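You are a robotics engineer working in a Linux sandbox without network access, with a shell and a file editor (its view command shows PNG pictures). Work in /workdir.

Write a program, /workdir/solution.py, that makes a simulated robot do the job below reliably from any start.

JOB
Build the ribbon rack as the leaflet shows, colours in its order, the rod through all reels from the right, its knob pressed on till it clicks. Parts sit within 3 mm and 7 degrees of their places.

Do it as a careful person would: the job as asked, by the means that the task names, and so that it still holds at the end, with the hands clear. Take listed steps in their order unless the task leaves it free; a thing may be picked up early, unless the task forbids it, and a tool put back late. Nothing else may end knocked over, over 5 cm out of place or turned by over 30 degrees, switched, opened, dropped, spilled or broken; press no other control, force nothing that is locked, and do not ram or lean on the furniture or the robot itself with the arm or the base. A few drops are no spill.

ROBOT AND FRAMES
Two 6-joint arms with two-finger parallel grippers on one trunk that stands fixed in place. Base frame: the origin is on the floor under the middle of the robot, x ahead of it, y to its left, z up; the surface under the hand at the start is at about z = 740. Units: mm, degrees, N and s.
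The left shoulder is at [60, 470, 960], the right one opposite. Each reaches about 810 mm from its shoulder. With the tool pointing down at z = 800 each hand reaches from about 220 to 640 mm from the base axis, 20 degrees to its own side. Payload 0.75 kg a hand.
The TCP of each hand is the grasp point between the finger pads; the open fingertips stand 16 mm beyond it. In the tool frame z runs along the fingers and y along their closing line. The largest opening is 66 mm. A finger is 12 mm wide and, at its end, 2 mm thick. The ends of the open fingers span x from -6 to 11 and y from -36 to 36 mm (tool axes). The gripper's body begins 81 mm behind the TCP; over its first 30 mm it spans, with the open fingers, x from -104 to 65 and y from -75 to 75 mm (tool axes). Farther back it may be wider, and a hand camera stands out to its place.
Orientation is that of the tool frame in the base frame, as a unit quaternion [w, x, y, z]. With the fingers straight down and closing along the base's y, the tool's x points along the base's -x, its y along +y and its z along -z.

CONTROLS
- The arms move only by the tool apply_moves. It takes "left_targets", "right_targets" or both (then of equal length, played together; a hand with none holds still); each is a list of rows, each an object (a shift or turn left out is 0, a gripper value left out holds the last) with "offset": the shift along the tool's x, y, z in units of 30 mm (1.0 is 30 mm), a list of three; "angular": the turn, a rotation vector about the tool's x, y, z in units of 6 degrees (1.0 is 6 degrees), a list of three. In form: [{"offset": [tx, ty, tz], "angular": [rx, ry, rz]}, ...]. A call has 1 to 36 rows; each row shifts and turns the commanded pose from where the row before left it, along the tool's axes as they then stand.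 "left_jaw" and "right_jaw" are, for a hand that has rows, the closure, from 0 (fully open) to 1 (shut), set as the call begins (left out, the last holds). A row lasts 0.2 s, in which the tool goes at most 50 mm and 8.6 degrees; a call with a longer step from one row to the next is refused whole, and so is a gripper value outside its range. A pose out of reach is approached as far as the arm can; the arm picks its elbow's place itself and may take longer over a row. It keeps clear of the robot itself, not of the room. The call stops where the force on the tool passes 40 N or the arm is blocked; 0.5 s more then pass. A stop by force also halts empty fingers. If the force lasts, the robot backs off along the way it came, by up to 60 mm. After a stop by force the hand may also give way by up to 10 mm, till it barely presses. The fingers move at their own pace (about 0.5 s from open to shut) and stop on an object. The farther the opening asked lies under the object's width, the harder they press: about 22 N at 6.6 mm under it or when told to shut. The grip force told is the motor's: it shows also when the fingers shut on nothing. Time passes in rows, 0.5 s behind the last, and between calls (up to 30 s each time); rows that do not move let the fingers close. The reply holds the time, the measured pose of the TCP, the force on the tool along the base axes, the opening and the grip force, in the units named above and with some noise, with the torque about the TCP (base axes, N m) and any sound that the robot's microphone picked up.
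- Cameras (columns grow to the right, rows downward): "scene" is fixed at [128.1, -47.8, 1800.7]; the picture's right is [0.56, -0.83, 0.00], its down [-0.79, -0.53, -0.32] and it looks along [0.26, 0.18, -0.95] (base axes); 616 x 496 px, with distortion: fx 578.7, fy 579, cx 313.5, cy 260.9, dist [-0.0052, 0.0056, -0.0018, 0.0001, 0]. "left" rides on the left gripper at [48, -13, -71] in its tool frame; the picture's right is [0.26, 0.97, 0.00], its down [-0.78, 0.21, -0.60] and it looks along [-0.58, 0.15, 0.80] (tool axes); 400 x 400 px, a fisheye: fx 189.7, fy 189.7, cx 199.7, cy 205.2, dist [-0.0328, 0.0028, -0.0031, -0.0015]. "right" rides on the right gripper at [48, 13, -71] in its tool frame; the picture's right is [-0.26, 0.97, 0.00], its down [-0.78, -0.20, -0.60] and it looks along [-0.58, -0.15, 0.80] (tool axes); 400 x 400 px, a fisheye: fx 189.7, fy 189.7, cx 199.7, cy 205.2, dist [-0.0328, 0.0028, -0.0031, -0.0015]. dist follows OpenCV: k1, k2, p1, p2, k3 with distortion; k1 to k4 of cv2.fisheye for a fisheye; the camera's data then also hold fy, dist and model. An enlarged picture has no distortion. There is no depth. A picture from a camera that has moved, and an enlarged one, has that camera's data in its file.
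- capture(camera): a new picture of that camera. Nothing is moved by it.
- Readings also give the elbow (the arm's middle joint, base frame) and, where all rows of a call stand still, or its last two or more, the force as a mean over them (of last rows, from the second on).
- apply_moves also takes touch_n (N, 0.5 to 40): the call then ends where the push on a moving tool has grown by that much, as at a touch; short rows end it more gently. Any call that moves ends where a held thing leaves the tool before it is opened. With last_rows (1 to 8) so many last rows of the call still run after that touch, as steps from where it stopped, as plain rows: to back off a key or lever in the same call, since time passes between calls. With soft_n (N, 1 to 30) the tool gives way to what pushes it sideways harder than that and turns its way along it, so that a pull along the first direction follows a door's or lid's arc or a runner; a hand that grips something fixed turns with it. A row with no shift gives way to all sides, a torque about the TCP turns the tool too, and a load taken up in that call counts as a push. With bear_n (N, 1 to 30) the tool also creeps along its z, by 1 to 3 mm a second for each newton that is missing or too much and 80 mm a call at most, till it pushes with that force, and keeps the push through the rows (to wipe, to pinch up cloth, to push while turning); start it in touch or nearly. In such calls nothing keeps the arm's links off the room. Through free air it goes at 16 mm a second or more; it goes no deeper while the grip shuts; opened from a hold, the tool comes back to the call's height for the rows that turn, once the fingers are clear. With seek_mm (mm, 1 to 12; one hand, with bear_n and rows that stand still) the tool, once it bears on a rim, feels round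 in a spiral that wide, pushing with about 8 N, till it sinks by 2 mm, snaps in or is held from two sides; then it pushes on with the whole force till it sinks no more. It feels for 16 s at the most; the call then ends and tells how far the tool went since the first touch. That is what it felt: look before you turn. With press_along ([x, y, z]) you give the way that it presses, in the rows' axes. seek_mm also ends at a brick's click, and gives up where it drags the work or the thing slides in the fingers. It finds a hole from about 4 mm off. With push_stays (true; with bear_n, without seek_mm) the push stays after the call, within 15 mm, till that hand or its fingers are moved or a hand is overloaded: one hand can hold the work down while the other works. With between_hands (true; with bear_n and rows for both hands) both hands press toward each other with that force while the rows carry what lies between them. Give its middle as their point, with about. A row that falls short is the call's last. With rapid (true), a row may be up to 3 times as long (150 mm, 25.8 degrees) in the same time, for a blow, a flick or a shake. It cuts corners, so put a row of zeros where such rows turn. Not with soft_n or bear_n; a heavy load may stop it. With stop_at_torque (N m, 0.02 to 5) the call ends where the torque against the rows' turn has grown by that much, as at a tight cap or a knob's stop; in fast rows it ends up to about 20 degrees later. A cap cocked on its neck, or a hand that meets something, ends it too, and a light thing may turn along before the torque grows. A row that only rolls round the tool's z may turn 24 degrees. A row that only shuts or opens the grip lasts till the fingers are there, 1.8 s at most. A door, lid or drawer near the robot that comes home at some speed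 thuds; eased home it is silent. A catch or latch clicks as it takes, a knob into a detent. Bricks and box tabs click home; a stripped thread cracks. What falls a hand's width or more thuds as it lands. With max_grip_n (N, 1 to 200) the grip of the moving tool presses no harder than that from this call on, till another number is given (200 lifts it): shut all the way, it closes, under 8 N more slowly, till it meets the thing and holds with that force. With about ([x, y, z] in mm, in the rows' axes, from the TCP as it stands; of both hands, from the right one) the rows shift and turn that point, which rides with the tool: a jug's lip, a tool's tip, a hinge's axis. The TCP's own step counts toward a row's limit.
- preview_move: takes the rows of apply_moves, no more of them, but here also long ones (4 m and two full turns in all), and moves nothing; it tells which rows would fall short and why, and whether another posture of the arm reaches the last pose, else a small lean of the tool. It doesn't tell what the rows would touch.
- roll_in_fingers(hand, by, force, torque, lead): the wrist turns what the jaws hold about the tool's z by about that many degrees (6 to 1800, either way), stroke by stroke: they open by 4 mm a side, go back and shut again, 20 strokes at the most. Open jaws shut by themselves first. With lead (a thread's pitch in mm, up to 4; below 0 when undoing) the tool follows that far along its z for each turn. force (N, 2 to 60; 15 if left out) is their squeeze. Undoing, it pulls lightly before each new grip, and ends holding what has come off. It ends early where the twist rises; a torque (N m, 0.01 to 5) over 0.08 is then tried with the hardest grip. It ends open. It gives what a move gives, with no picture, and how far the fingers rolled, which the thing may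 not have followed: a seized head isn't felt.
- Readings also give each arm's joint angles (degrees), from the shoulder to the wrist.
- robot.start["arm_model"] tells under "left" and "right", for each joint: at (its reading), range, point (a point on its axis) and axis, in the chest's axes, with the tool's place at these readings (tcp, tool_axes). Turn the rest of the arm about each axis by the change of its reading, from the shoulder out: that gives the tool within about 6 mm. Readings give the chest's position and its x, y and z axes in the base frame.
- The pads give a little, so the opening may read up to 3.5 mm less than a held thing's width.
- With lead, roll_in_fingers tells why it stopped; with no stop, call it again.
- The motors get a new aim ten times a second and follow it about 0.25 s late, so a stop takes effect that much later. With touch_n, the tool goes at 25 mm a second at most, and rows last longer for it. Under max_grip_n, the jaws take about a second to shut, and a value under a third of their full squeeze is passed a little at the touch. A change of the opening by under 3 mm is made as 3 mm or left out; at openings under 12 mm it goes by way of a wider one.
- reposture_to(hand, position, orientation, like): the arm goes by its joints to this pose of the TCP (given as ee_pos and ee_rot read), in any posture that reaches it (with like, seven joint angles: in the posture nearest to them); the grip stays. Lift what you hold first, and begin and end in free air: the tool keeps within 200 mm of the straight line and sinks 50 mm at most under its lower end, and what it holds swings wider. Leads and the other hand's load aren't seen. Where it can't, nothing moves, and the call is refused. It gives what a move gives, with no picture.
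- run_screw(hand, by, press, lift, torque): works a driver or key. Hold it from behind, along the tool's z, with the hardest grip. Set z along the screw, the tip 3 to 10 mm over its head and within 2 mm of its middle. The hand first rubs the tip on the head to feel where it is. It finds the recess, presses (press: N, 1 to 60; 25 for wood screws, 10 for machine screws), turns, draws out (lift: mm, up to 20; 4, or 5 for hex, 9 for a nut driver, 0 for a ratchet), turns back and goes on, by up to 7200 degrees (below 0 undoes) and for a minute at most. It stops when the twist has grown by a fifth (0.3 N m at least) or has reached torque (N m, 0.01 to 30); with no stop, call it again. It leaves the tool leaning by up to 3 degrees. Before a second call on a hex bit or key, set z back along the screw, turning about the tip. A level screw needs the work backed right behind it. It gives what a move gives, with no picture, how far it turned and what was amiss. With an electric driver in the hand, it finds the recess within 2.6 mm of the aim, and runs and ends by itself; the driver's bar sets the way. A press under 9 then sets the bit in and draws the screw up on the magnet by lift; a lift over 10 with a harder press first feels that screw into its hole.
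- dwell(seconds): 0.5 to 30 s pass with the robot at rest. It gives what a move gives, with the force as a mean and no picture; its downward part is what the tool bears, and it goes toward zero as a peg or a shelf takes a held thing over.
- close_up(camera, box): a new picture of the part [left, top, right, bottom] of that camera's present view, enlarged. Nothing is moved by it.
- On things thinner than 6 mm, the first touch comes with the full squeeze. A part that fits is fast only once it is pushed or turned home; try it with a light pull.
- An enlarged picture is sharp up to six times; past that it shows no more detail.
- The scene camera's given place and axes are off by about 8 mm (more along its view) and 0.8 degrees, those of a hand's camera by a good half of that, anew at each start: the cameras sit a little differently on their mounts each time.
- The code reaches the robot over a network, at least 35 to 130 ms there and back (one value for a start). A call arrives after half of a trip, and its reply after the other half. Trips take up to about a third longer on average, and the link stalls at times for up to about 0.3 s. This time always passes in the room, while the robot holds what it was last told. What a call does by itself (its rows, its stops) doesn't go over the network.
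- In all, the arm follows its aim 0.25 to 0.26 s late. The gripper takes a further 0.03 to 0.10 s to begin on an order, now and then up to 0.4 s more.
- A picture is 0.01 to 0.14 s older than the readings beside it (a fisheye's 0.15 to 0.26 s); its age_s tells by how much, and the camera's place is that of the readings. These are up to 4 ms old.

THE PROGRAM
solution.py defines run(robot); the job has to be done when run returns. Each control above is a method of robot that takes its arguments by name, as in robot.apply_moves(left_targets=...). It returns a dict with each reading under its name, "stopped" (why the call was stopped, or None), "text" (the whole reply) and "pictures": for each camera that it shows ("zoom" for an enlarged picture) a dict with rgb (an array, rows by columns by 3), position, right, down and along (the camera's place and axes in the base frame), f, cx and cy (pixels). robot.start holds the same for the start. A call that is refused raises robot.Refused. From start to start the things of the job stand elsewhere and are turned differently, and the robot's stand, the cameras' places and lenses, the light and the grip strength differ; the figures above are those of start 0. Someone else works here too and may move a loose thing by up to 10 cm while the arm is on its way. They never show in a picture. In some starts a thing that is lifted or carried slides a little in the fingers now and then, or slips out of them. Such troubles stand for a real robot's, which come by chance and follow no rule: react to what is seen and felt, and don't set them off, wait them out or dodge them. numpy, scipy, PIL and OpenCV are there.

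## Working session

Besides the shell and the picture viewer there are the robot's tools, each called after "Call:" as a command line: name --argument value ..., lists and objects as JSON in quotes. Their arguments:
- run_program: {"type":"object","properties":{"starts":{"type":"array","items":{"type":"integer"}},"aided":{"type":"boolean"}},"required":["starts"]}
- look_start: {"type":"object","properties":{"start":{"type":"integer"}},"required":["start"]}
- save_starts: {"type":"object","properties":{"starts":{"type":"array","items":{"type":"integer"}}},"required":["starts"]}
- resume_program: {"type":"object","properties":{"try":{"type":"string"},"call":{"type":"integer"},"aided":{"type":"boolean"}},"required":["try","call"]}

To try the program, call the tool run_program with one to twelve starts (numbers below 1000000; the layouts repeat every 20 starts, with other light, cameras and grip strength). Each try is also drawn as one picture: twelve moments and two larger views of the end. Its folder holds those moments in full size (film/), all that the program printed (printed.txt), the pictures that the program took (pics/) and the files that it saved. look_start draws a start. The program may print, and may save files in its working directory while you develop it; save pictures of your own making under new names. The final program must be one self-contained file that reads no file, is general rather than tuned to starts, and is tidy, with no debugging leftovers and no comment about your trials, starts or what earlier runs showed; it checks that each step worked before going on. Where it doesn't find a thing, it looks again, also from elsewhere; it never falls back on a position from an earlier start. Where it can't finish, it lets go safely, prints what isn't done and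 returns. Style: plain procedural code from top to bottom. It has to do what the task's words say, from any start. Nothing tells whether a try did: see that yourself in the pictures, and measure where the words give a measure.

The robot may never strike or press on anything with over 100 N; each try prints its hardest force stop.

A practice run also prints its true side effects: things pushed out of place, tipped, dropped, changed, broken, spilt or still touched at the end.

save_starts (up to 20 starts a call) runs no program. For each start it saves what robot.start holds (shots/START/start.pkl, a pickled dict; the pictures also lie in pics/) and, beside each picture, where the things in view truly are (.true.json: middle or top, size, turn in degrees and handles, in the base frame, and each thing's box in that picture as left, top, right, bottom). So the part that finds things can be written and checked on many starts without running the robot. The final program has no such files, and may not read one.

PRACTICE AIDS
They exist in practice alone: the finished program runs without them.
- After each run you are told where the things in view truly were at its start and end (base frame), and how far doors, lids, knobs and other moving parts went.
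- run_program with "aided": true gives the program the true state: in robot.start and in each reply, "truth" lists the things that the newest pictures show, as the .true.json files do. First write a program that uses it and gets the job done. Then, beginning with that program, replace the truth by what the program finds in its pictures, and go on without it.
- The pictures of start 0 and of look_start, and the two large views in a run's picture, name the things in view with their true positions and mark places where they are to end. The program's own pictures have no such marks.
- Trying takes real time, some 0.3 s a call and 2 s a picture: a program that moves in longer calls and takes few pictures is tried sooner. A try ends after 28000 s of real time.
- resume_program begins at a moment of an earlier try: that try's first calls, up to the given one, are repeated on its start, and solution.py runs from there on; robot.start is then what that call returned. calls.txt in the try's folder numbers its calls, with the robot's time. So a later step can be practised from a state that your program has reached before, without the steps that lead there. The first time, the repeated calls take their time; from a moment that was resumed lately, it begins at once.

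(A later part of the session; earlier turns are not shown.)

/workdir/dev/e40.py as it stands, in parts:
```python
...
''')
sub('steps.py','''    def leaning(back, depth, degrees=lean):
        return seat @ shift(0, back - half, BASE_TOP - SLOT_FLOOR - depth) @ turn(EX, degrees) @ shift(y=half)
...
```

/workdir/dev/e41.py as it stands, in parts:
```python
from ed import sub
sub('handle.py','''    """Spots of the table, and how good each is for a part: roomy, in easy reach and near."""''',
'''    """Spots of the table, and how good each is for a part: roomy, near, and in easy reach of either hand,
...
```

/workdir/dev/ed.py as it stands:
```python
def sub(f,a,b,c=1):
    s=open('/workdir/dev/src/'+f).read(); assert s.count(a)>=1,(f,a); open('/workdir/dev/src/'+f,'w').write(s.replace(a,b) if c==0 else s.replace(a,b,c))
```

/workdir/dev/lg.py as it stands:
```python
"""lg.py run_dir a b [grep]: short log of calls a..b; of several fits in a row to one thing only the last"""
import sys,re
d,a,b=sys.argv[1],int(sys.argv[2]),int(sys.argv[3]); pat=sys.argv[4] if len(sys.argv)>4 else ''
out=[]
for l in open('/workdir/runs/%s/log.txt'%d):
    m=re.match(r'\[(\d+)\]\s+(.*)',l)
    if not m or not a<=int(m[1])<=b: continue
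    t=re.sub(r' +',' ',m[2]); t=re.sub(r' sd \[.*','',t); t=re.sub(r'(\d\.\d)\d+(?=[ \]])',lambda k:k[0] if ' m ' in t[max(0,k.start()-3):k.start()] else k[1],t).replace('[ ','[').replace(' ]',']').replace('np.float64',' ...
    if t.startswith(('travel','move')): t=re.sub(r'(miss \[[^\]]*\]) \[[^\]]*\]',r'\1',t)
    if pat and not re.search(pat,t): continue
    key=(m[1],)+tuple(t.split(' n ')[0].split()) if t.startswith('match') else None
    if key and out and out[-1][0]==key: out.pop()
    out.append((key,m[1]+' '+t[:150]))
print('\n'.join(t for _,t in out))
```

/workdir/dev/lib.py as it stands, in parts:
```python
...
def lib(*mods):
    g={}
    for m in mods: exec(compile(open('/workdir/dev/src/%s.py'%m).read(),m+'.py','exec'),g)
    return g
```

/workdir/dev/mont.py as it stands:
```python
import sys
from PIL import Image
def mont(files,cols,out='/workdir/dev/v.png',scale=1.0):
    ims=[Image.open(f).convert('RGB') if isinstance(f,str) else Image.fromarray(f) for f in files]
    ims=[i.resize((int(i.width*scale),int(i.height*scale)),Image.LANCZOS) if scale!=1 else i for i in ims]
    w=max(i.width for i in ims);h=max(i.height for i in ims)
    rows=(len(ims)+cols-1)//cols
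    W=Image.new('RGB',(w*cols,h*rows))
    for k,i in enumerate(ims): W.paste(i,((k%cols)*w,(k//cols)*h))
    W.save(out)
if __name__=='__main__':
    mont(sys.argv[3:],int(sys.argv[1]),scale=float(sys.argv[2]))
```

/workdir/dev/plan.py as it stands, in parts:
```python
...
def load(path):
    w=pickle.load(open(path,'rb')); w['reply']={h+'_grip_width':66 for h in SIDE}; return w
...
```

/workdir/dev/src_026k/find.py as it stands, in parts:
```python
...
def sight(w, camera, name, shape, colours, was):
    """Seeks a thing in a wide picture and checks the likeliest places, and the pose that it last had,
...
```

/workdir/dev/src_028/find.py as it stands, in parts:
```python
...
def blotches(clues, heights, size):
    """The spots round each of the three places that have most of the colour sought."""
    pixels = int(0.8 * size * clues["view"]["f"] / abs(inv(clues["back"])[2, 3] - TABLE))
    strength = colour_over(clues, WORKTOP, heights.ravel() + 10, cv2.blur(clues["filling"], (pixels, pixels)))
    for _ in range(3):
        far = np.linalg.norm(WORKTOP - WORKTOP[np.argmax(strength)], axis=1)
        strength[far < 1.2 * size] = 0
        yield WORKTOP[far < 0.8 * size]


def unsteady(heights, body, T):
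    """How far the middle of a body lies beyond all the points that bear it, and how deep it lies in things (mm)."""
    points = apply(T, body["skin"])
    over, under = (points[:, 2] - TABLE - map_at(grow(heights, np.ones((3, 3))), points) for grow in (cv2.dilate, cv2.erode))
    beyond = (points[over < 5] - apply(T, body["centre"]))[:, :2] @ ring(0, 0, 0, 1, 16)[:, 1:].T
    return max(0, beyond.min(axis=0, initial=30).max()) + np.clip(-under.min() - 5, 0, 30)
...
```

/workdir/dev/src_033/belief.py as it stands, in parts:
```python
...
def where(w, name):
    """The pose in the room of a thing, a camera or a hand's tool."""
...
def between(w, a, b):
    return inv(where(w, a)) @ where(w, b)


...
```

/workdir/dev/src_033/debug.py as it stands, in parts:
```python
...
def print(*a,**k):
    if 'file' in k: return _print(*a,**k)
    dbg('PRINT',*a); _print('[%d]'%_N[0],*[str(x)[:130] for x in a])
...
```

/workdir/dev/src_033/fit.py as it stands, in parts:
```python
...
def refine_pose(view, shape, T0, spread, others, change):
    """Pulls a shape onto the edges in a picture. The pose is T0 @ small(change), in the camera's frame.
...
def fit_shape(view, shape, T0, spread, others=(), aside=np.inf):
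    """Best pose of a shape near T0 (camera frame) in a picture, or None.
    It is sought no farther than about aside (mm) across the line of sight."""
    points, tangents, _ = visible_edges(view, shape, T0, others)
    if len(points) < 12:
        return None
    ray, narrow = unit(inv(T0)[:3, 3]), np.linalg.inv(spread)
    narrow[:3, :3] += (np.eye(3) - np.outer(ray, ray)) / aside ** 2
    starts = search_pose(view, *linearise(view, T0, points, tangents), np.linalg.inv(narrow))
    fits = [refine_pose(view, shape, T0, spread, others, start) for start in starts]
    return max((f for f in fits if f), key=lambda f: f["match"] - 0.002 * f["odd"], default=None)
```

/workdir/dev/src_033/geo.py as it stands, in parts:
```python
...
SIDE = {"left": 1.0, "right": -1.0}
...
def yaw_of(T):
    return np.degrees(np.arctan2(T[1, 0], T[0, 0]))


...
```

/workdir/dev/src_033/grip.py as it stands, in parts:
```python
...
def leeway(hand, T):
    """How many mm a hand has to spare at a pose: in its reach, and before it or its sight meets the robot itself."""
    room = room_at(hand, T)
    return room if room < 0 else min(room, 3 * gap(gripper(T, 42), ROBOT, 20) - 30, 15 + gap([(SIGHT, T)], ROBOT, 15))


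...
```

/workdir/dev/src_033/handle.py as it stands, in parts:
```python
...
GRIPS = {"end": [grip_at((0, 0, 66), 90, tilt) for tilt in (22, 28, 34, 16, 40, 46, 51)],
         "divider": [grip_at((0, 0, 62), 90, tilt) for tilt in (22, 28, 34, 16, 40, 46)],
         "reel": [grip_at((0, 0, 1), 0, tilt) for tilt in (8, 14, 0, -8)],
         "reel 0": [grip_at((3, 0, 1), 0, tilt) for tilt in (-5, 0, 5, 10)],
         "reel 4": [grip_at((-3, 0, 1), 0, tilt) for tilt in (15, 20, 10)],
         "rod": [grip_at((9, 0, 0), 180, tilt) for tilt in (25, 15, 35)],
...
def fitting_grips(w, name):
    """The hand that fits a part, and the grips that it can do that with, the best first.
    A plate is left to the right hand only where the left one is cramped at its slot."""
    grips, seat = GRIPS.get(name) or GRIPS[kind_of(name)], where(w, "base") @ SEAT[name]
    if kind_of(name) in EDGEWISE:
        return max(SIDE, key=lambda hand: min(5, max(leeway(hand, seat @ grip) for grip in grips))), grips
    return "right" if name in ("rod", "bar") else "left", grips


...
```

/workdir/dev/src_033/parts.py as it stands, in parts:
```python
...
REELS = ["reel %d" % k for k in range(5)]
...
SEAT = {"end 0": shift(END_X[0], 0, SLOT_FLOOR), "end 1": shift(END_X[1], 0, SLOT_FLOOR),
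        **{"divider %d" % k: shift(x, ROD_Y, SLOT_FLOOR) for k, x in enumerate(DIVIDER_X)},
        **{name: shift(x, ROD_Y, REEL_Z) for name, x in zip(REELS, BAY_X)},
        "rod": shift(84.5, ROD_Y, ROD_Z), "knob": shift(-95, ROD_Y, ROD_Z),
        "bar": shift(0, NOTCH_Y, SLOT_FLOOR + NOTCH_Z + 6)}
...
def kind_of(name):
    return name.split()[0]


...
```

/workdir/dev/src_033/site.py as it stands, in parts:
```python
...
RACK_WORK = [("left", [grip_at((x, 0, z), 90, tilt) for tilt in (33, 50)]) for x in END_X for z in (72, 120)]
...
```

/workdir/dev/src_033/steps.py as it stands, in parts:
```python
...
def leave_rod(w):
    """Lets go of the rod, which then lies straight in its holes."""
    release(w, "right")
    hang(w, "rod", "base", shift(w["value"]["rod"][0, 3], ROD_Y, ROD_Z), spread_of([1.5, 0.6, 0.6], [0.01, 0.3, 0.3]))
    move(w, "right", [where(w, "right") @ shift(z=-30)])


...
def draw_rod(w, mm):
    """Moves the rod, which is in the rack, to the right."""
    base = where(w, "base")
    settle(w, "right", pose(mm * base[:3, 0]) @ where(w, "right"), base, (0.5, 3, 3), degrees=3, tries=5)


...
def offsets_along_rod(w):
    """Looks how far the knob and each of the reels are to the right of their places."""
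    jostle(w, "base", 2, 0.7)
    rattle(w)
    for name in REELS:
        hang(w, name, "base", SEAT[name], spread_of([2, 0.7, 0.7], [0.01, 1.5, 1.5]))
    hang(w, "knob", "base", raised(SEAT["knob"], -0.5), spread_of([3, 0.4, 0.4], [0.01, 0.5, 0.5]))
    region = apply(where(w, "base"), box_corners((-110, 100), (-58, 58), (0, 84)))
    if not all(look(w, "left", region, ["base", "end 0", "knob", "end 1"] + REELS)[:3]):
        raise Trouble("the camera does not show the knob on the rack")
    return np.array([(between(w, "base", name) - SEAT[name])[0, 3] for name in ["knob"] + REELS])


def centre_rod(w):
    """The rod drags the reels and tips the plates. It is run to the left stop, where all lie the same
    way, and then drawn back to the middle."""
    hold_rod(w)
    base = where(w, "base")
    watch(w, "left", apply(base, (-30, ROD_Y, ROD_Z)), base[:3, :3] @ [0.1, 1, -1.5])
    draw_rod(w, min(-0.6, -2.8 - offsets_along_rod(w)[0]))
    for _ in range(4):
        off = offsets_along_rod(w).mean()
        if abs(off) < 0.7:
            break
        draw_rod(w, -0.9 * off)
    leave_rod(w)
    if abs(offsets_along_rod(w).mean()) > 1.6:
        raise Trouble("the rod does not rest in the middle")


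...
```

```bash
cd /workdir/dev; R=/workdir/runs/033_start239; python3 mont.py 3 1 $R/ov_0344_l.jpg $R/ov_0350_l.jpg $R/ov_0356_l.jpg; for d in ../runs/033_* ../runs/030_*; do awk '/STEP centring/{f=1} /CENTRED/{f=0} f && /match left knob/{printf "n%s x%s | ", $6, $12 $13} f && /settle right/{printf "<%s%s> ", $7,$8}' $d/log.txt | sed 's/\[//g' | cut -c1-200; echo; done
```

```text
n14 x11.31-0.08 | <-14.390.> n52 x-4.090.74 | <2.75> n50 x1.06 | <-0.990.> n48 x-0.090.73 | n50 x0.11 | 

n53 x-0.030.6 | <-2.830.> n54 x-2.360.51 | <1.540.> n55 x-1.090.53 | <1.15> n55 x-0.340.66 | <1.02> n55 x0.03 | <0.81> n53 x1.12 | 

n55 x-2.20.46 | <-1.09-0.> n55 x-2.40.63 | <2.880.> n57 x-0.150.51 | <0.880.> n57 x0.36 | n55 x0.55 | 

n54 x1.15 | <-3.92-0.> n54 x-1.62-0.03 | <1.57> n54 x-0.380.1 | <0.93> n52 x-0.11-0.1 | n52 x0.12 | 

n52 x-1.480.22 | <-1.480.> n52 x-2.260.34 | <1.98> n53 x-1.0.32 | <0.720.> n53 x-0.760.44 | n52 x-0.080.56 | 

n57 x-2.260.52 | <-1.010.> n57 x-2.790.5 | <1.92> n57 x-1.290.55 | <0.88> n57 x-0.810.49 | n57 x0.34 | 

n57 x-4.230.4 | <-0.60.> n56 x-4.590.3 | <2.43> n61 x-2.410.43 | <1.28> n56 x-1.450.7 | n56 x-1.160.77 | 

n55 x-2.930.5 | <-0.60.> n55 x-2.820.61 | <2.14> n57 x-1.360.61 | <1.65> n57 x-0.610.73 | <1.21> n58 x0.06 | n65 x-0.330.66 | 

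n54 x-2.40.64 | <-0.75-0.> n54 x-2.210.54 | <1.520.> n54 x-1.210.62 | <0.92> n54 x-0.390.67 | n54 x0.49 | 

n51 x0. | <-2.920.> n51 x-2.040.65 | <2.11> n52 x-0.130.69 | <0.650.> n52 x0.29 | n51 x1. | 

n54 x-2.850.36 | <-0.60.> n54 x-2.870.39 | <1.860.> n56 x-1.880.36 | <0.940.> n54 x-1.0.62 | n54 x-0.32-0.31 | 

n17 x10.67-0.07 | <-13.89-0.> n52 x-5.220.76 | <3.27> n54 x-2.1.04 | n54 x-2.011.03 | 

n55 x-3.070.63 | <-0.60.> n54 x-2.980.62 | <1.64> n54 x-1.810.56 | <1.26> n56 x-0.710.69 | n56 x-0.350.85 | 

n52 x-1.010.6 | <-1.820.> n53 x-2.120.29 | <2.29> n52 x-0.25-0.23 | n52 x-0.02-0.22 | 

n54 x-3.030.03 | <-0.6-0.> n54 x-3.110.09 | <2.180.> n55 x-0.720.21 | <0.81> n55 x0.17 | n54 x0.06 | 

n52 x-1.440.49 | <-1.790.> n17 x10.9-0.11 | n54 x0.27 | 

n53 x-1.820.78 | <-1.22-0.> n52 x-2.350.52 | <2.090.> n53 x-0.360.8 | n53 x0.43 | 

n64 x-1.90.79 | <-1.140.> n58 x-2.620.73 | <1.03> n78 x-2.16-0.11 | n76 x-1.560.04 | 

n52 x-1.950.59 | <-1.12-0.> n14 x11.36-0.08 | n54 x-0.440.85 | 

n56 x-2.770.47 | <-0.60.> n56 x-2.890.52 | <1.550.> n56 x-2.030.28 | <0.78> n54 x-1.020.42 | n54 x-0.980.4 | 

n56 x-2.70.24 | <-0.6-0.> n56 x-2.750.3 | <1.42> n55 x-1.690.7 | <1.22> n56 x-1.160.71 | <1.04> n56 x-0.230.79 | n55 x0.43 | 


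n52 x-2.740.77 | <-0.60.> n51 x-2.670.73 | <2.45> n54 x0.89 | n54 x0.73 | 

n54 x-1.870.24 | <-1.070.> n76 x-8.770.1 | <-0.310.34> n53 x-0.010.12 | <-2.66-0.> n54 x-2.26-0.11 | <1.45> n53 x-0.510.29 | n54 x-0.720.44 | 
```

View /workdir/dev/v.png

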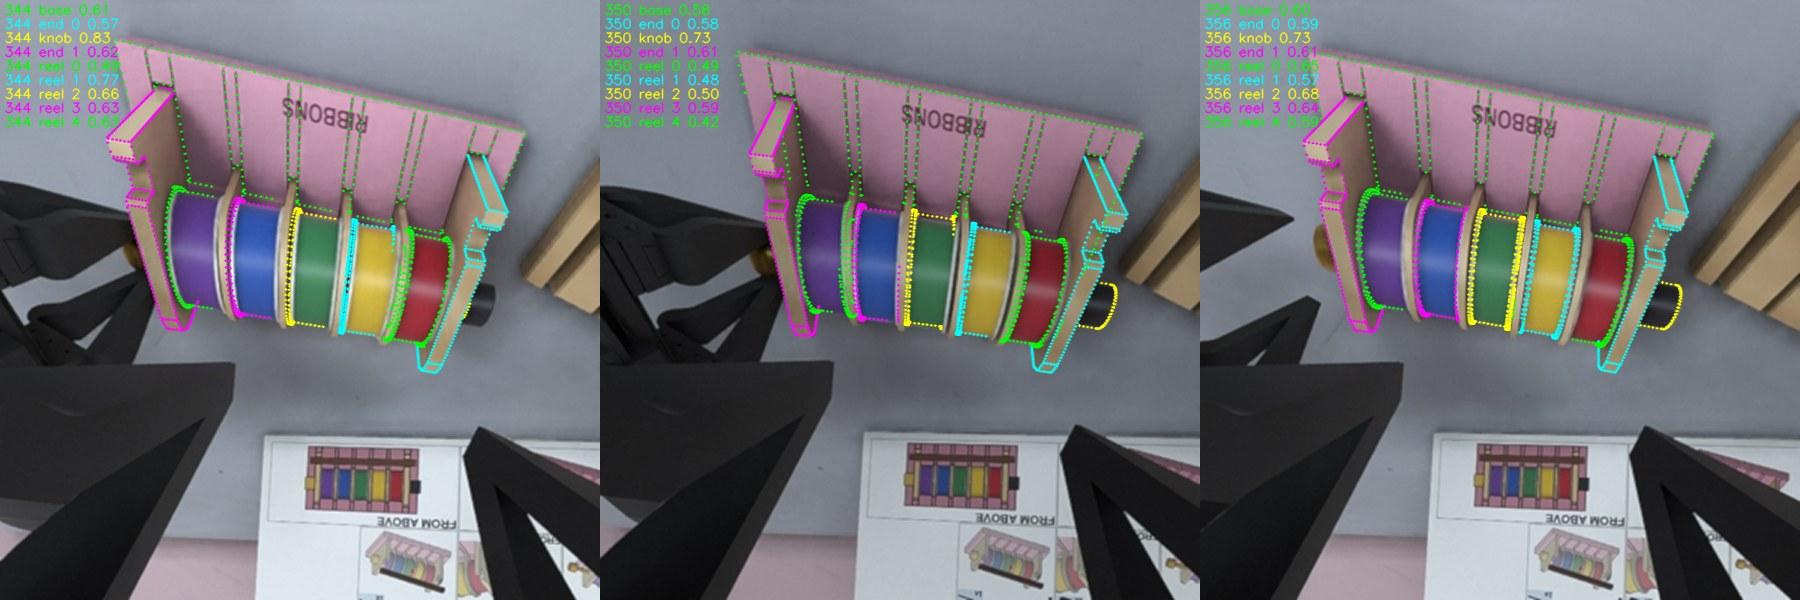

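```bash
cd /workdir/dev; python3 lg.py 033_start218 30 175 'STEP|PRINT|SITE|GRASP|SHIFT|FOUND|DRAG|SEAT' | cut -c1-170; echo; python3 lg.py 033_start219 385 425 'STEP|PRINT|SITE|GRASP|SHIFT|FOUND|DRAG|SEAT|travel|move|REGROUP' | cut -c1-170
```

```text
30 STEP laying the base
30 SITE (([490., 20.]), (-95.0)) now [563.5 -6.7] -61.80482107678307
40 SITE (([490., 20.]), (-95.0)) now [566.9 -12.8] -62.08233777186774
40 GRASP left base ease 22.1 z [0.2 -0.4 -0.8] y [0.8 0.4 -0.]
47 PRINT Trouble while laying the base: stopped in row 10 (left hand): the held thing left the tool; the commanded pose is now the measured one
48 PRINT Trouble while laying the base: the base has slipped out of the fingers
55 FOUND base [528.6 11.6 739.8] yaw -74.9 up [-0. -0. 1.]
55 SITE (([490., 20.]), (-95.0)) now [528.6 11.6] -74.938240732249
55 GRASP left base ease 23.0 z [0.1 -0.4 -0.8] y [0.9 0.2 -0.]
71 SITE (([490., 30.]), (-95.0)) now [493.9 27.0] -91.0976330664473
71 STEP laying the base
71 SITE (([490., 30.]), (-95.0)) now [493.9 27.0] -91.0976330664473
71 STEP setting in the end 1
81 SHIFT end 1 left to [480. 240. 740.] up [0. 0. 1.] tool z [0. 0.2 -0.9] 0.7s
82 GRASP left end 1 ease 23.0 z [0.2 0.0 -0.9] y [-0.2 0.9 0.]
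99 SHIFT end 1 left to [480. 240. 740.] up [0. 0. 1.] tool z [0. 0. -1.] 0.6s
99 GRASP left end 1 ease 23.0 z [0. -0. -1.] y [-1. -0.0 -0.]
116 SHIFT end 1 left to [480. 240. 740.] up [0. 0. 1.] tool z [0. 0. -1.] 0.5s
116 GRASP left end 1 ease 23.0 z [0. 0. -1.] y [-1. 0. -0.]
131 SHIFT end 1 left to [480. 240. 740.] up [0. 0. 1.] tool z [0. 0. -1.] 0.5s
131 GRASP left end 1 ease 23.0 z [0. -0. -1.] y [-1. -0. -0.]
145 PRINT Trouble while setting in the end 1: the right hand cannot get at the end 1
148 SITE (([490., 10.]), (-100.0)) now [497.1 30.4] -90.94337489577353
148 GRASP left base ease 23.0 z [-0.0 -0.5 -0.8] y [1. -0.0 -0.]
159 SITE (([497.18, 21.7]), (-98.35886949113)) now [497.1 21.7] -98.35886949113
159 STEP setting in the end 1
160 GRASP left end 1 ease 23.0 z [0. 0.6 -0.7] y [-1. 0. -0.]
175 SEAT end 1 [-0.2 0.8 -0.1 0.5 0.1 -0.1]
175 STEP setting in the end 0

387 move right at [383.1 -126.8 831.] miss [0.6 1.1 1.9] F [3.6, 1.8, -1.8] w 41.7
388 STEP laying the bar
389 travel left at [216. 531.1 1060.5] miss [-1.0 -1.1 -0.4] room 76 w 66.0 4.9s
389 SHIFT bar right to [280. -460. 745.8] up [0. 0. 1.] tool z [-0.0 -0.1 -0.9] 0.5s
389 GRASP right bar ease 22.9 z [-0.0 0.1 -0.9] y [0.9 0.1 0.]
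390 travel right at [236.5 -382.4 820.] miss [-1.8 1.2 -0.5] room 43 w 24.8 4.0s
392 move right at [236.7 -381.7 776.1] miss [-2.4 0.5 -1.4] F [1.3, 0.0, 1.3] w 24.8
397 move right at [234.4 -381.4 803.2] miss [0.9 0.3 1.1] F [0.5, 0.6, -2.8] w 10.9
397 PRINT Trouble while laying the bar: the right hand has no free way
397 REGROUP False
400 move right at [234.9 -381.2 853.5] miss [0.2 0.3 -0.0] F [0.6, -0.5, -2.6] w 10.9
400 STEP laying the bar
400 SHIFT bar right to [280. -460. 745.8] up [0. 0. 1.] tool z [-0.0 -0.1 -0.9] 0.5s
400 PRINT Trouble while laying the bar: the right hand has no free way
400 REGROUP False
403 move right at [235. -381.1 903.5] miss [0.6 0.1 0.3] F [0.5, 0.2, -2.0] w 10.9
403 STEP laying the bar
403 SHIFT bar right to [280. -460. 745.8] up [0. 0. 1.] tool z [-0.0 -0.1 -0.9] 0.4s
405 travel right at [315.5 -394.6 783.] miss [1.4 0.5 0.2] room 75 w 10.9 9.7s
407 move right at [319. -394. 763.7] miss [-0.3 -0.6 0.4] F [-3.0, -0.8, 1.9] w 10.9
408 move right at [320. -394.2 758.4] miss [-1.3 -0.3 -2.8] F [0.4, -0.1, 9.0] w 10.9
411 move right at [320.6 -394. 802.9] miss [1.3 -0.2 0.4] F [1.0, -0.2, -2.8] w 25.1
413 GRASP right bar ease 22.6 z [-0.0 -0.0 -1.] y [0.8 -0.5 0.]
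414 travel right at [280.1 -461.5 806.1] miss [-0.6 -0.3 -1.5] room 61 w 25.1 5.3s
416 move right at [281.4 -461.2 760.] miss [-1.2 -0.3 -0.4] F [1.3, 0.8, 1.4] w 25.1
419 move right at [279.1 -461.1 789.] miss [1.4 -0.2 0.4] F [0.7, 0.5, -2.3] w 10.9
421 travel right at [370.5 -7.1 865.9] miss [1.4 -0.4 0.6] room 52 w 10.9 11.6s
422 travel left at [315.1 119.6 954.4] miss [1.1 1.1 0.3] room 27 w 66.0 5.7s
425 move right at [370.6 -7.2 849.7] miss [2.1 -1.4 0.1] F [-0.6, -0.9, 0.4] w 10.9
```

```bash
cd /workdir/dev; python3 lg.py 033_start213 305 400 'STEP|PRINT|GRASP|SHIFT|FOUND|DRAG|WORK|move|REGROUP' | cut -c1-150; echo; python3 lg.py 033_start207 370 410 'STEP|PRINT|GRASP|SHIFT|FOUND|DRAG|REGROUP|match left knob' | cut -c1-150
```

```text
306 move right at [331.7 -313.7 771.3] miss [0.1 0.2 0.0] F [0.3, -1.1, 1.3] w 41.9
309 move right at [327.9 -315.8 799.3] miss [2.7 1.0 1.9] F [-0.2, 0.5, -2.8] w 22.6
311 PRINT Trouble while threading the rod: stopped in row 8 (right hand): the held thing left the tool; the commanded pose is now the measured one
311 REGROUP False
313 PRINT Trouble while threading the rod: the rod has slipped out of the fingers
313 REGROUP False
316 move right at [403.8 -218.3 860.1] miss [-0.5 0.9 1.9] F [-0.2, 0.8, -2.2] w 9.9
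324 FOUND rod [391.1 -231.3 760.6] yaw -87.4 up [0.0 -0. 1.]
324 STEP threading the rod
325 GRASP right rod ease 22.3 z [-0.3 0.3 -0.8] y [-0.9 -0.0 0.3]
328 move right at [396.8 -241.3 770.8] miss [-1.4 -0.0 0.1] F [0.6, 0.0, 0.8] w 41.5
334 move right at [391.9 -242.9 799.] miss [2.5 1.3 1.8] F [-0.5, 0.1, -3.0] w 22.3
337 WORK rod [214.5 -0.2 9.9 -0.2 -0.7 -0.2]
338 move right at [402. -193.7 803.3] miss [-0.0 0.9 -0.5] F [-2.9, -2.1, 1.0] w 22.3
339 WORK rod [193.2 -0.1 0.1 0.0 -1.5 0.1]
341 WORK rod [193.6 1.6 0.4 0.1 -0.0 0.0]
347 move right at [399.1 -172.3 801.9] miss [-0.2 1.0 0.8] F [-1.7, -1.2, 0.5] w 22.3
348 WORK rod [172.3 0.3 -1.1 -0.1 -0.3 -0.2]
349 move right at [397.6 -157.7 801.6] miss [-0.1 1.0 0.8] F [-1.7, -1.4, -1.0] w 22.3
350 WORK rod [157.4 0.7 -1.8 -0.0 -0.1 -0.2]
353 move right at [395.5 -132.4 802.9] miss [-0.6 1.5 0.8] F [-3.1, -2.1, -0.2] w 22.3
355 move right at [395.1 -105. 803.] miss [-2.5 5.3 1.4] F [-3.2, -5.7, 1.8] w 22.0
357 move right at [400.2 -85.2 799.9] miss [-11.8 16.1 5.1] F [-2.5, -8.4, 0.1] w 22.0
359 move right at [398.9 -96.6 801.6] miss [-1.6 0.6 1.6] F [4.6, 4.0, -2.1] w 22.0
360 move right at [404.4 -68.5 802.6] miss [-13.2 16.5 4.4] F [-2.4, -9.1, -0.2] w 22.0
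362 move right at [402.8 -78.6 802.4] miss [-1.8 -0.6 0.8] F [4.7, 2.9, -2.3] w 22.0
363 move right at [410.5 -53.5 800.3] miss [-14.3 17.4 5.2] F [-2.4, -10.4, -0.8] w 22.3
365 move right at [405.2 -64.2 802.3] miss [-0.3 -0.5 0.9] F [5.4, 4.1, -2.1] w 22.0
366 move right at [411.5 -40.8 800.6] miss [-16.1 17.4 4.9] F [-2.0, -9.6, -0.7] w 22.0
368 move right at [411.1 -51.7 801.5] miss [-2.4 -0.0 1.7] F [4.3, 4.2, -2.6] w 22.0
369 move right at [418.9 -30.7 796.9] miss [-18.4 20.6 5.7] F [-2.7, -12.0, 0.2] w 22.0
371 move right at [413.5 -41.5 802.7] miss [-1.8 -0.9 0.4] F [5.3, 3.9, -1.6] w 22.0
371 PRINT Trouble while threading the rod: the rod does not get through
371 REGROUP True
374 move right at [426.5 -142.1 800.2] miss [2.2 -1.2 2.3] F [4.3, 2.9, -2.9] w 22.0
375 move right at [426.7 -142.4 847.2] miss [0.1 0.3 2.9] F [0.5, 0.9, -2.3] w 22.0
378 move right at [394.7 -130.8 776.6] miss [-0.2 -0.1 0.4] F [-0.3, 0.7, 0.6] w 22.0
379 move right at [395.1 -130.8 771.6] miss [-0.6 -0.0 -3.0] F [-2.2, -1.4, 7.3] w 22.0
382 move right at [393.3 -130.7 813.3] miss [0.6 0.1 1.6] F [0.4, 0.7, -1.7] w 42.2
392 FOUND rod [399.3 -131.4 750.8] yaw 151.1 up [0.0 0. 1.]
392 STEP threading the rod
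393 GRASP right rod ease 23.0 z [0.3 -0.1 -0.9] y [0.4 0.8 -0.]
396 move right at [388.2 -127.9 762.5] miss [2.0 1.3 0.8] F [-1.8, -3.2, 0.7] w 41.9
400 move right at [390.2 -126.8 792.2] miss [0.8 -0.2 1.2] F [0.8, 0.3, -2.3] w 22.0

374 STEP pressing the knob on
375 GRASP left knob ease 16.9 z [-0.3 -0.5 -0.7] y [0.8 -0.5 -0.]
377 match left knob n 119 m 0.02 odd 28.5 chg [-0.6 -29.3 14.5 -0.0 0.0 -0.0]
377 PRINT Trouble while pressing the knob on: the knob is not where it was
377 REGROUP False
390 match left knob n 115 m 0.52 odd 2.5 chg [0.3 -0.1 1.3 -0.3 0.1 0.0]
392 match left knob n 115 m 0.68 odd 2.9 chg [0.6 -0.9 -2.1 0.3 -0.2 -0.0]
392 FOUND knob [282.5 329.4 748.6] yaw -17.3 up [-1. 0. 0.]
392 STEP pressing the knob on
393 GRASP left knob ease 21.3 z [-0.3 -0.5 -0.7] y [0.8 -0.5 0.]
395 match left knob n 119 m 0.68 odd 2.4 chg [-0.9 0.0 -0.2 -0.2 0.2 0.2]
397 match left knob n 105 m 0.65 odd 4.4 chg [0.1 0.5 -0. 0.0 0.0 0.0]
400 GRASP right rod ease 10.3 z [0.0 0.4 -0.9] y [-0.9 0.1 0.]
407 match left knob n 90 m 0.64 odd 0.5 chg [0.0 0.2 -0.2 -0. 0.5 0.1]
409 match left knob n 90 m 0.60 odd 0.3 chg [0.0 0.0 0.1 0. 0.1 0.0]
```

```bash
cd /workdir/dev; ls ../runs/033_start218/w_*.pkl | head -8; cat > t_lee.py <<'E'
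from lib import *
import glob,re
g=lib(*'geo shape parts fit belief room move grip find handle site steps main'.split()); globals().update(g)
for f in ['033_start218/w_71','033_start218/w_159','033_start238/w_*']:
    fs=sorted(glob.glob('/workdir/runs/'+f+'.pkl'),key=lambda s:int(re.findall(r'w_(\d+)',s)[0]))
    w=pickle.load(open(fs[min(4,len(fs)-1)],'rb'))
    print(f,w['todo'],where(w,'base')[:2,3],yaw_of(where(w,'base')))
    for name in ('end 1','end 0','divider 3'):
        seat=where(w,'base')@SEAT[name]
        print(name,{h:np.round([leeway(h,seat@gr) for gr in GRIPS[kind_of(name)]]) for h in SIDE})
    print([[round(leeway(h,where(w,'base')@T)) for T in P] for h,P in RACK_WORK])
E
python3 t_lee.py; cat src/geo.py
```

```text
../runs/033_start218/w_0.pkl
../runs/033_start218/w_145.pkl
../runs/033_start218/w_159.pkl
../runs/033_start218/w_175.pkl
../runs/033_start218/w_199.pkl
../runs/033_start218/w_2.pkl
../runs/033_start218/w_217.pkl
../runs/033_start218/w_238.pkl
033_start218/w_71 setting in the end 1 [493.98  27.04] -91.0976330664473
end 1 {'left': array([-31., -24., -27., -44.,  -8.,   2.,   5.]), 'right': array([30, 30, 30, 30, 30, 30, 30])}
end 0 {'left': array([30, 30, 30, 30, 30, 30, 30]), 'right': array([-80., -69., -60., -92., -51., -44., -39.])}
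divider 3 {'left': array([-22.,  -0.,  14., -23.,  21.,  24.]), 'right': array([19., 30., 30.,  5., 30., 30.])}
[[30, 30], [30, 30], [-27, 4], [-14, 14], [-7, 30], [28, 30], [30, 30], [30, 2], [30, 30], [30], [8]]
033_start218/w_159 setting in the end 1 [497.18  21.72] -98.35886949113
end 1 {'left': array([-23., -24.,  -1., -38.,  12.,  18.,  20.]), 'right': array([30, 30, 30, 30, 30, 30, 30])}
end 0 {'left': array([30, 30, 30, 30, 30, 30, 30]), 'right': array([ -91.,  -82.,  -74., -100.,  -67.,  -62.,  -58.])}
divider 3 {'left': array([-22.,   9.,  22., -21.,  29.,  30.]), 'right': array([17., 28., 30.,  6., 30., 30.])}
[[30, 30], [30, 30], [-5, 20], [-6, 30], [-7, 30], [23, 30], [30, 30], [30, 29], [30, 30], [30], [12]]
033_start238/w_* setting in the end 0 [487.38  -2.51] -99.56895851710271
end 1 {'left': array([-36., -24., -27., -51.,  -8.,   4.,   8.]), 'right': array([30, 30, 30, 30, 30, 30, 30])}
end 0 {'left': array([30, 30, 30, 30, 30, 30, 30]), 'right': array([-67., -59., -51., -76., -45., -39., -38.])}
divider 3 {'left': array([-22., -25.,   8., -33.,  18.,  23.]), 'right': array([30, 30, 30, 30, 30, 30])}
[[30, 30], [30, 30], [-27, 7], [-15, 17], [-16, 22], [12, 30], [27, 30], [30, 30], [30, 30], [30], [30]]
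from itertools import takewhile

import numpy as np
import cv2
from scipy.linalg import block_diag
from scipy.optimize import linear_sum_assignment
from scipy.sparse.csgraph import dijkstra
from scipy.spatial import ConvexHull

SIDE = {"left": 1.0, "right": -1.0}
SHOULDER = {hand: np.array([60.0, 470.0 * side, 960.0]) for hand, side in SIDE.items()}
UPPER_ARM = np.array([59.6, 0.0, 300.0])
FOREARM = 300.0
ARM_REACH = np.linalg.norm(UPPER_ARM) + FOREARM
HAND = 199.7
JOINT_RANGE = np.radians([[-175, 175], [-104, 70], [2, 178], [-175, 175], [-105, 126], [-175, 175]])
EX, EY, EZ = np.eye(3)


def unit(v):
    v = np.asarray(v, float)
    return v / np.linalg.norm(v)


def rot(v):
    """Rotation matrix of a rotation vector (radians)."""
    return cv2.Rodrigues(np.asarray(v, float))[0]


def rotvec(R):
    angle = np.arccos(np.clip((np.trace(R) - 1) / 2, -1, 1))
    if angle > 3.0:
        return cv2.Rodrigues(np.ascontiguousarray(R))[0].ravel()
    v = np.array([R[2, 1] - R[1, 2], R[0, 2] - R[2, 0], R[1, 0] - R[0, 1]]) / 2
    return v if angle < 1e-6 else v * angle / np.sin(angle)


def pose(p=(0, 0, 0), R=None):
    T = np.eye(4)
    T[:3, 3] = p
    if R is not None:
        T[:3, :3] = R
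    return T


def turn(axis, degrees):
    return pose(R=rot(np.asarray(axis, float) * np.radians(degrees)))


def shift(x=0.0, y=0.0, z=0.0):
    return pose((x, y, z))


def inv(T):
    return pose(-T[:3, :3].T @ T[:3, 3], T[:3, :3].T)


def apply(T, points):
    return np.asarray(points, float) @ T[:3, :3].T + T[:3, 3]


def small(d):
    """Pose of six numbers: a shift (mm) and a rotation vector (radians)."""
    return pose(d[:3], rot(d[3:]))


def six(T):
    return np.concatenate([T[:3, 3], rotvec(T[:3, :3])])


def yaw_of(T):
    return np.degrees(np.arctan2(T[1, 0], T[0, 0]))


def wrap(degrees):
    return (degrees + 180) % 360 - 180


def from_quat(q):
    w, x, y, z = unit(q)
    return np.array([[1 - 2 * (y * y + z * z), 2 * (x * y - w * z), 2 * (x * z + w * y)],
                     [2 * (x * y + w * z), 1 - 2 * (x * x + z * z), 2 * (y * z - w * x)],
                     [2 * (x * z - w * y), 2 * (y * z + w * x), 1 - 2 * (x * x + y * y)]])


def to_quat(R):
    v = rotvec(R)
    angle = np.linalg.norm(v)
    return [float(np.cos(angle / 2))] + [float(c) for c in v / max(angle, 1e-9) * np.sin(angle / 2)]


def about_y(a):
    return np.array([[np.cos(a), 0, np.sin(a)], [0, 1, 0], [-np.sin(a), 0, np.cos(a)]])


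def about_z(a):
    return np.array([[np.cos(a), -np.sin(a), 0], [np.sin(a), np.cos(a), 0], [0, 0, 1]])


def chain(hand, q):
    """Tool pose at the joint angles q, with a point on each joint's axis and the axes."""
    shoulder = SHOULDER[hand]
    R1 = about_z(q[0]) @ about_y(q[1])
    elbow = shoulder + R1 @ UPPER_ARM
    R2 = R1 @ about_y(q[2])
    wrist = elbow + R2[:, 2] * FOREARM
    R4 = R2 @ about_z(q[3]) @ about_y(q[4])
    R5 = R4 @ about_z(q[5])
    points = np.array([shoulder, shoulder, elbow, wrist, wrist, wrist])
    axes = np.array([EZ, R1[:, 1], R1[:, 1], R2[:, 2], R4[:, 1], R4[:, 2]])
    return pose(wrist + R5[:, 2] * HAND, R5), points, axes


def joints_for(hand, T):
    """Joint angles (elbow up, wrist bent down) for a tool pose, and the reach left over in mm."""
    w = T[:3, 3] - T[:3, 2] * HAND - SHOULDER[hand]
    upper = np.linalg.norm(UPPER_ARM)
    crook = np.arctan2(UPPER_ARM[0], UPPER_ARM[2])
    d = np.linalg.norm(w)
    bend = np.arccos(np.clip((d * d - upper ** 2 - FOREARM ** 2) / (2 * upper * FOREARM), -1, 1))
    lean = np.arctan2(np.hypot(w[0], w[1]), w[2]) - np.arctan2(FOREARM * np.sin(bend), upper + FOREARM * np.cos(bend))
    q = [np.arctan2(w[1], w[0]), lean - crook, bend + crook]
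    W = (about_z(q[0]) @ about_y(q[1] + q[2])).T @ T[:3, :3]
    q += [np.arctan2(W[1, 2], W[0, 2]), np.arccos(np.clip(W[2, 2], -1, 1)), np.arctan2(W[2, 1], -W[2, 0])]
    return np.array(q), ARM_REACH - d
```

```bash
cd /workdir/dev; python3 - <<'E'
from ed import sub
sub('fit.py','''    fits = [refine_pose(view, shape, T0, spread, others, start) for start in starts]
    return max((f for f in fits if f), key=lambda f: f["match"] - 0.002 * f["odd"], default=None)
''','''    fits = [fit for fit in (refine_pose(view, shape, T0, spread, others, start) for start in starts) if fit]
    for fit in fits:
        fit["match"] *= min(1, fit["count"] / (0.6 * len(points)))
    return max(fits, key=lambda fit: fit["match"] - 0.002 * fit["odd"], default=None)
''')
sub('fit.py','''    """Best pose of a shape near T0 (camera frame) in a picture, or None.
    It is sought no farther than about aside (mm) across the line of sight."""''','''    """Best pose of a shape near T0 (camera frame) in a picture, or None. It is sought no farther than
    about aside (mm) across the line of sight, and a pose that hides much more of it counts for less."""''')
sub('steps.py','''    return np.array([(between(w, "base", name) - SEAT[name])[0, 3] for name in ["knob"] + REELS])''',
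'''    return np.clip([(between(w, "base", name) - SEAT[name])[0, 3] for name in ["knob"] + REELS], -4.5, 3.5)''')
sub('steps.py','''    draw_rod(w, min(-0.6, -2.8 - offsets_along_rod(w)[0]))
    for _ in range(4):
        off = offsets_along_rod(w).mean()
        if abs(off) < 0.7:
            break
        draw_rod(w, -0.9 * off)
    leave_rod(w)
''','''    for _ in range(3):
        draw_rod(w, min(-0.6, -2.8 - offsets_along_rod(w)[0]))
        for _ in range(4):
            offsets = offsets_along_rod(w)
            if abs(offsets.mean()) < 0.7:
                break
            draw_rod(w, -0.9 * offsets.mean())
        if np.abs(offsets).max() < 2.5:
            break
    leave_rod(w)
''')
sub('handle.py','min(5, max(leeway(hand, seat @ grip) for grip in grips))','min(2, max(leeway(hand, seat @ grip) for grip in grips))')
E
./b.sh debug; python3 smoke.py | tail -1
cat > t_cen.py <<'E'
from lib import *
import json,glob
from PIL import Image
g=lib(*'geo shape parts fit belief room move grip find handle site steps main'.split()); globals().update(g)
E
grep -h "match" ../runs/033_*/log.txt | awk '{for(i=1;i<=NF;i++) if($i=="n"){n=$(i+1); m=$(i+3)}; if(n<40 && m>0.35) print $3,$4,n}' | awk '{k=$1" "$2; c[k]++} END{for(k in c) print k,c[k]}'
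```

```text
smoke ok
right rest 1
left rod 51
left cradle 8
right end 47
left knob 2
left divider 44
```

```bash
cd /workdir/dev; cat b.sh; ./b.sh; wc ../solution.py; awk 'length>120' ../solution.py | wc -l; awk 'length>130' ../solution.py | wc -l; sed -n 70,110p src/shape.py; for m in geo shape parts fit belief room move grip find handle site steps main; do awk -v m=$m 'length>120 {print m":"NR": "$0}' src/$m.py; done
```

```text
#!/bin/bash
cd /workdir/dev; ./build.sh geo shape parts fit belief room move grip find handle site steps main "$@"
  2502  16033 116892 ../solution.py
49
12
        for key, offset in (("points", at), ("corners", at), ("tangents", 0), ("sorts", 0)):
            shape[key] = np.concatenate([shape[key], part[key] + offset])
        shape["rounds"] += [(*sizes, origin + at) for *sizes, origin in part["rounds"]]
        shape["solids"] += [(planes - np.outer(planes[:, :3] @ at, [0, 0, 0, 1]), centre + at, radius)
                            for planes, centre, radius in part["solids"]]
    return shape


def outline(shape, eye):
    """Edge points, directions and sorts of a shape as seen from eye (in the shape's frame)."""
    points, tangents, sorts = [shape["points"]], [shape["tangents"]], [shape["sorts"]]
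    for x0, x1, r0, r1, origin in shape["rounds"]:
        ex, ey, ez = eye - origin
        cosine = (r0 + (r1 - r0) / (x1 - x0) * (ex - x0)) / max(np.hypot(ey, ez), 1e-6)
        if abs(cosine) < 0.98:
            n = max(min(6, int(abs(x1 - x0)) + 1), int(abs(x1 - x0) / 2.5))
            t = ((np.arange(n) + 0.5) / n)[:, None]
            for side in (-1, 1):
                a = np.arctan2(ez, ey) + side * np.arccos(cosine)
                p, q = np.array([[x, r * np.cos(a), r * np.sin(a)] for x, r in ((x0, r0), (x1, r1))])
                points.append(origin + p + (q - p) * t)
                tangents.append(np.tile(side * unit(q - p), (n, 1)))
                sorts.append(np.full(n, ROUND))
    return np.vstack(points), np.vstack(tangents), np.concatenate(sorts)


def hidden(points, eye, solids, grown=-0.25):
    """Which points are hidden from eye by the solids, each grown by so many mm."""
    rays = points - eye
    lengths = np.linalg.norm(rays, axis=1)
    result = np.zeros(len(points), bool)
    for planes, centre, radius in solids:
        along = rays @ (centre - eye) / lengths
        near = np.flatnonzero((np.sum((centre - eye) ** 2) - along ** 2 < (radius + abs(grown)) ** 2) & ~result)
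        if len(near):
            rate = rays[near] @ planes[:, :3].T
            t = (grown - planes[:, :3] @ eye - planes[:, 3]) / np.where(np.abs(rate) < 1e-9, 1e-9, rate)
            first = np.where(rate <= -1e-9, t, 0).max(axis=1)
            last = np.where(rate > -1e-9, t, 1).min(axis=1)
            result[near] = first < last
    return result
parts:82:         for x, radius, n in ((12, 29, 64), (10.3, 29, 64), (10.2, 27.6, 48), (12, 20.9, 40), (12, 11, 24), (12, 6.35, 12)):
belief:103:     """Notes that a hand has left a thing on the table at the pose T. It shares the hand's errors in the table's plane."""
belief:176:         w["mount"][camera] = w["mount"][camera] @ small(0.1 * six(inv(w["read"][camera] @ w["mount"][camera]) @ camera_pose(picture)))
room:27:     (hull_of(np.vstack([ring(x, 0, 0, 85, 8) for x in (-20, 130)]), 10), shift(*at) @ turn(EY, 90)) for at in SHOULDER.values()]
room:56:     return ROBOT + [(body_of(name), where(w, name)) for name in w["things"] if name not in but and w["parent"][name] not in SIDE]
move:174:                 need = min(limit + 0.5 * np.linalg.norm(T[:2, 3] - end[:2, 3]) for limit, end in zip(limits, (start, goal)))
grip:75:     outer, inner = (shift(x, y * SIDE[hand], 1060) @ tool_turn(yaw * SIDE[hand], 0) for x, y, yaw in ((215, 530, 20), (110, 270, -70)))
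grip:91:     poses = [T for T in poses if min(room_at(hand, T), room_at(hand, raised(T, 30))) > 8 and gap(load_of(w, hand, T, 66), others) >= 30]
grip:224:     return min(room / 2, 8) + 3 * min(gap(bodies, others, 5), over_table(bodies[:4]) + 2, over_table(bodies[4:]) - 1) - 2 * abs(T[2, 1])
grip:230:     return max(((ease(hand, T @ S @ grip, width, others), S) for S in SYMMETRY[kind_of(name)]), key=lambda option: option[0])
find:12: COLOURS_OF = {"leaflet": ["white"], "base": ["pink"], "knob": ["black"], "bar": ["brown"], "rod": ["gold"], "reel": RIBBONS}
find:99:     return prepare(dict(view, rgb=cv2.warpAffine(old["rgb"], M, view["light"].shape[::-1], borderMode=cv2.BORDER_REPLICATE)))
find:118:     return {"view": view, "back": back, "filling": shade * (0.35 + 0.65 * clear), "around": shade * clear, "edges": edges}
find:130:     aside *= np.resize([1, -1, 1.7, -1.7, 2.6, -2.6], len(aside))[:, None] / (np.linalg.norm(aside, axis=1, keepdims=True) + 1e-9)
find:143:     return (image[(*layer, rows, columns)] * inside).sum(axis=1) / np.maximum(inside.sum(axis=1), 0.7 * seen.shape[1] + 1)
find:166:     spots = spots[colour_over(clues, spots, rise, cv2.dilate(cv2.blur(clues["filling"], (5, 5)), np.ones((9, 9)))) > 0.12]
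find:182:         far = np.linalg.norm((WORKTOP - (places[k] if k < len(places) else WORKTOP[np.argmax(strength)]))[:, :2], axis=1)
find:190:     over, under = (points[:, 2] - TABLE - map_at(grow(heights, np.ones((3, 3))), points) for grow in (cv2.dilate, cv2.erode))
find:198:     middle, rim = (sample(view["light"], project(view, apply(T, ring(9.5 * np.sign(facing), 0, 0, r, 12)))[None]) for r in (2, 7.5))
find:199:     return abs(facing) > 0.3 and rim.max() < np.median(view["light"]) - 0.1 and (np.median(rim - middle) > 0.15) != (facing > 0)
find:209:         merits.append(fit["match"] - 0.003 * np.linalg.slogdet(spread)[1] - doubt(where(w, camera + " camera") @ fit["pose"])
find:222:     options = [(score + 0.03, T, True) for score, T in likely_poses(clues, heights, shape, skin, stable_lies(kind, step), ground)]
find:236:                     np.abs(apply(T, twins) - apply(U, twins[0])).max(axis=(1, 2)).min() > max(9, 0.2 * size) for U, _ in tries):
find:238:                 tries += [(U, upright_spread(U, 60, *((0.3, 0.1) if level else (6, 1 if stable else 7)), 0.6 * step, body["centre"]))
find:251:     """Seeks a thing in a wide picture and checks the likeliest places in enlarged ones. Pauses at each that shows it."""
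find:267:         if observe(w, camera, zoom, name, 0.45, shape, 8) and not doubled(w, name) and (hints or rated(where(w, name)) > 0.07):
find:274:     """The scene camera, and then the free hands' cameras as they are taken over the table, first to where a thing was."""
find:310:         best_pose(w, hand, view, name, None, lookalikes(w, name), doubt=lambda T: 0.01 * np.linalg.norm(six(back @ T)[3:]))
find:327:     hints = [where(w, name), w["surveyed"][name], where(w, "base") @ SEAT[name]] if name in SEAT and "surveyed" in w else []
handle:32:         return rim + [grip_at((side * (half[0] - 7.4 * np.cos(np.radians(tilt - 45))), y, z), 90 - 90 * way * side, way * tilt)
handle:34:     tilts = sorted(np.arange(-180, 180, 7.5) if kind in ("reel", "knob") else (-30, -10, 10, 30), key=lambda tilt: abs(tilt - 15))
handle:36:             for x in {"rod": (-45, 9, -80, -120), "bar": (0, 35, 70)}.get(kind, [0]) for tilt in tilts for yaw in (0, 180)]
handle:46:     return spots, np.minimum(room, np.maximum(2 * reach, reach)) - 0.06 * np.linalg.norm(spots - middle_of(w, name), axis=1)
handle:58:     return [T for T in places if map_at(w["table"], apply(T, body["skin"])).min() > 0 and gap([(body, T)], others, 15) > 12]
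handle:70:         queue = [(hand, grip, twin, None) for score, twin, hand, grip in sorted(options, key=lambda o: -round(o[0] / 3)) if score > 0]
handle:163:     """Puts a part down elsewhere or another way up, or drags it, on its way to lying handy for the hand that fits it."""
site:9: RACK_WORK += [("right", [shift(x, ROD_Y, 65) @ turn(EX, roll) @ grip_at((0, 0, 0), 180, 25) for roll in (0, -20)]) for x in (95, 300)]
site:36:         return np.min([np.max([np.minimum(room, most) for room, most in zip(ways, (28, 9))], axis=0) for ways in rooms], axis=0)
site:40:     free = np.min([distance(name, (-100, 100), (-58, 58)) for name in ("stand", "cradle", "rest", "rod", "leaflet")], axis=0)
site:44:     score = 0.5 * np.minimum(free, 30) - 4 * np.maximum(15 - free, 0) - 20 * np.maximum(10 - free, 0) - 10 * loose["knob"] - 14 * loose["bar"]
site:45:     score -= 30 * (inside == 0) + 0.15 * np.maximum(lever - 480, 0) + 0.01 * np.linalg.norm(grid[:, :2] - now[:2, 3], axis=1)
site:94:                     if min(room_at(hand, raised(now @ grip, z)) for z in (0, 45)) > 8 and gap(gripper(now @ grip, 58), others) > 10:
steps:14:     if held(w, hand) == name and min(np.linalg.norm(six(w["value"][name] @ grip) * np.repeat([1, 40], 3)) for grip in grips) < 20:
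steps:60:     return settle(w, hand, in_rack(w, hand, T), where(w, "base"), limits, apply(w["value"][held(w, hand)], point), degrees)
steps:104:     move(w, hand, [raised(where(w, hand), 40), drawn_in(hand, where(w, "base") @ shift(20 * SIDE[hand], 0, 45) @ between(w, "base", hand))])
steps:245:         seen = look(w, "left", apply(where(w, "base"), box_corners((-110, -30), (-58, 58), (0, 84))), ["base", "end 0", name])
steps:359:     watch(w, "left", apply(base, (-70, NOTCH_Y, 75)), base[:3, :3] @ [0.2, 1, -0.6], gripper(in_rack(w, hand, seat), 25), (170, 200))
main:44:          + [("setting in the " + name, seat_plate, name) for name in ("end 1", "end 0", *("divider %d" % k for k in range(4)))]
main:47:             ("centring the rod", centre_rod), ("laying the bar", lay_bar, "bar"), ("taking the hands away", stand_clear)])
```

```bash
cd /workdir/dev; cat smoke.py; cat build.sh; ls ../runs/033_start213/pics | head -12; ls ../runs/033_start213/pics | grep -c zoom.png; python3 - <<'E'
import pickle
c=pickle.load(open('/workdir/runs/033_start213/calls.pkl','rb'))
print(sum(x[0]=='close_up' for x in c['calls']), {x[0] for x in c['calls']}, c['start']['pictures']['scene'].keys())
E
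```

```text
import pickle,runpy,os
os.makedirs('/tmp/sm',exist_ok=True); os.chdir('/tmp/sm')
class R:
    class Refused(Exception): pass
    start=pickle.load(open('/workdir/shots/0/start.pkl','rb'))
    def reposture_to(s,**k): return s.start
    def apply_moves(s,**k): return s.start
    def close_up(s,**k): print('smoke ok',flush=True); os._exit(0)
runpy.run_path('/workdir/solution.py')['run'](R())
#!/bin/bash
cd /workdir/dev/src; F=""; for n in "$@"; do F="$F $n.py"; done
cat $F > /workdir/solution.py; python3 -m py_compile /workdir/solution.py; rm -rf /workdir/__pycache__
000_left.json
000_left.png
000_right.json
000_right.png
000_scene.json
000_scene.png
006_zoom.json
006_zoom.png
007_zoom.json
007_zoom.png
008_zoom.json
008_zoom.png
175
175 {'apply_moves', 'reposture_to', 'close_up'} dict_keys(['position', 'right', 'down', 'along', 'f', 'cx', 'cy', 'fy', 'dist', 'model', 'age_s', 'rgb'])
```

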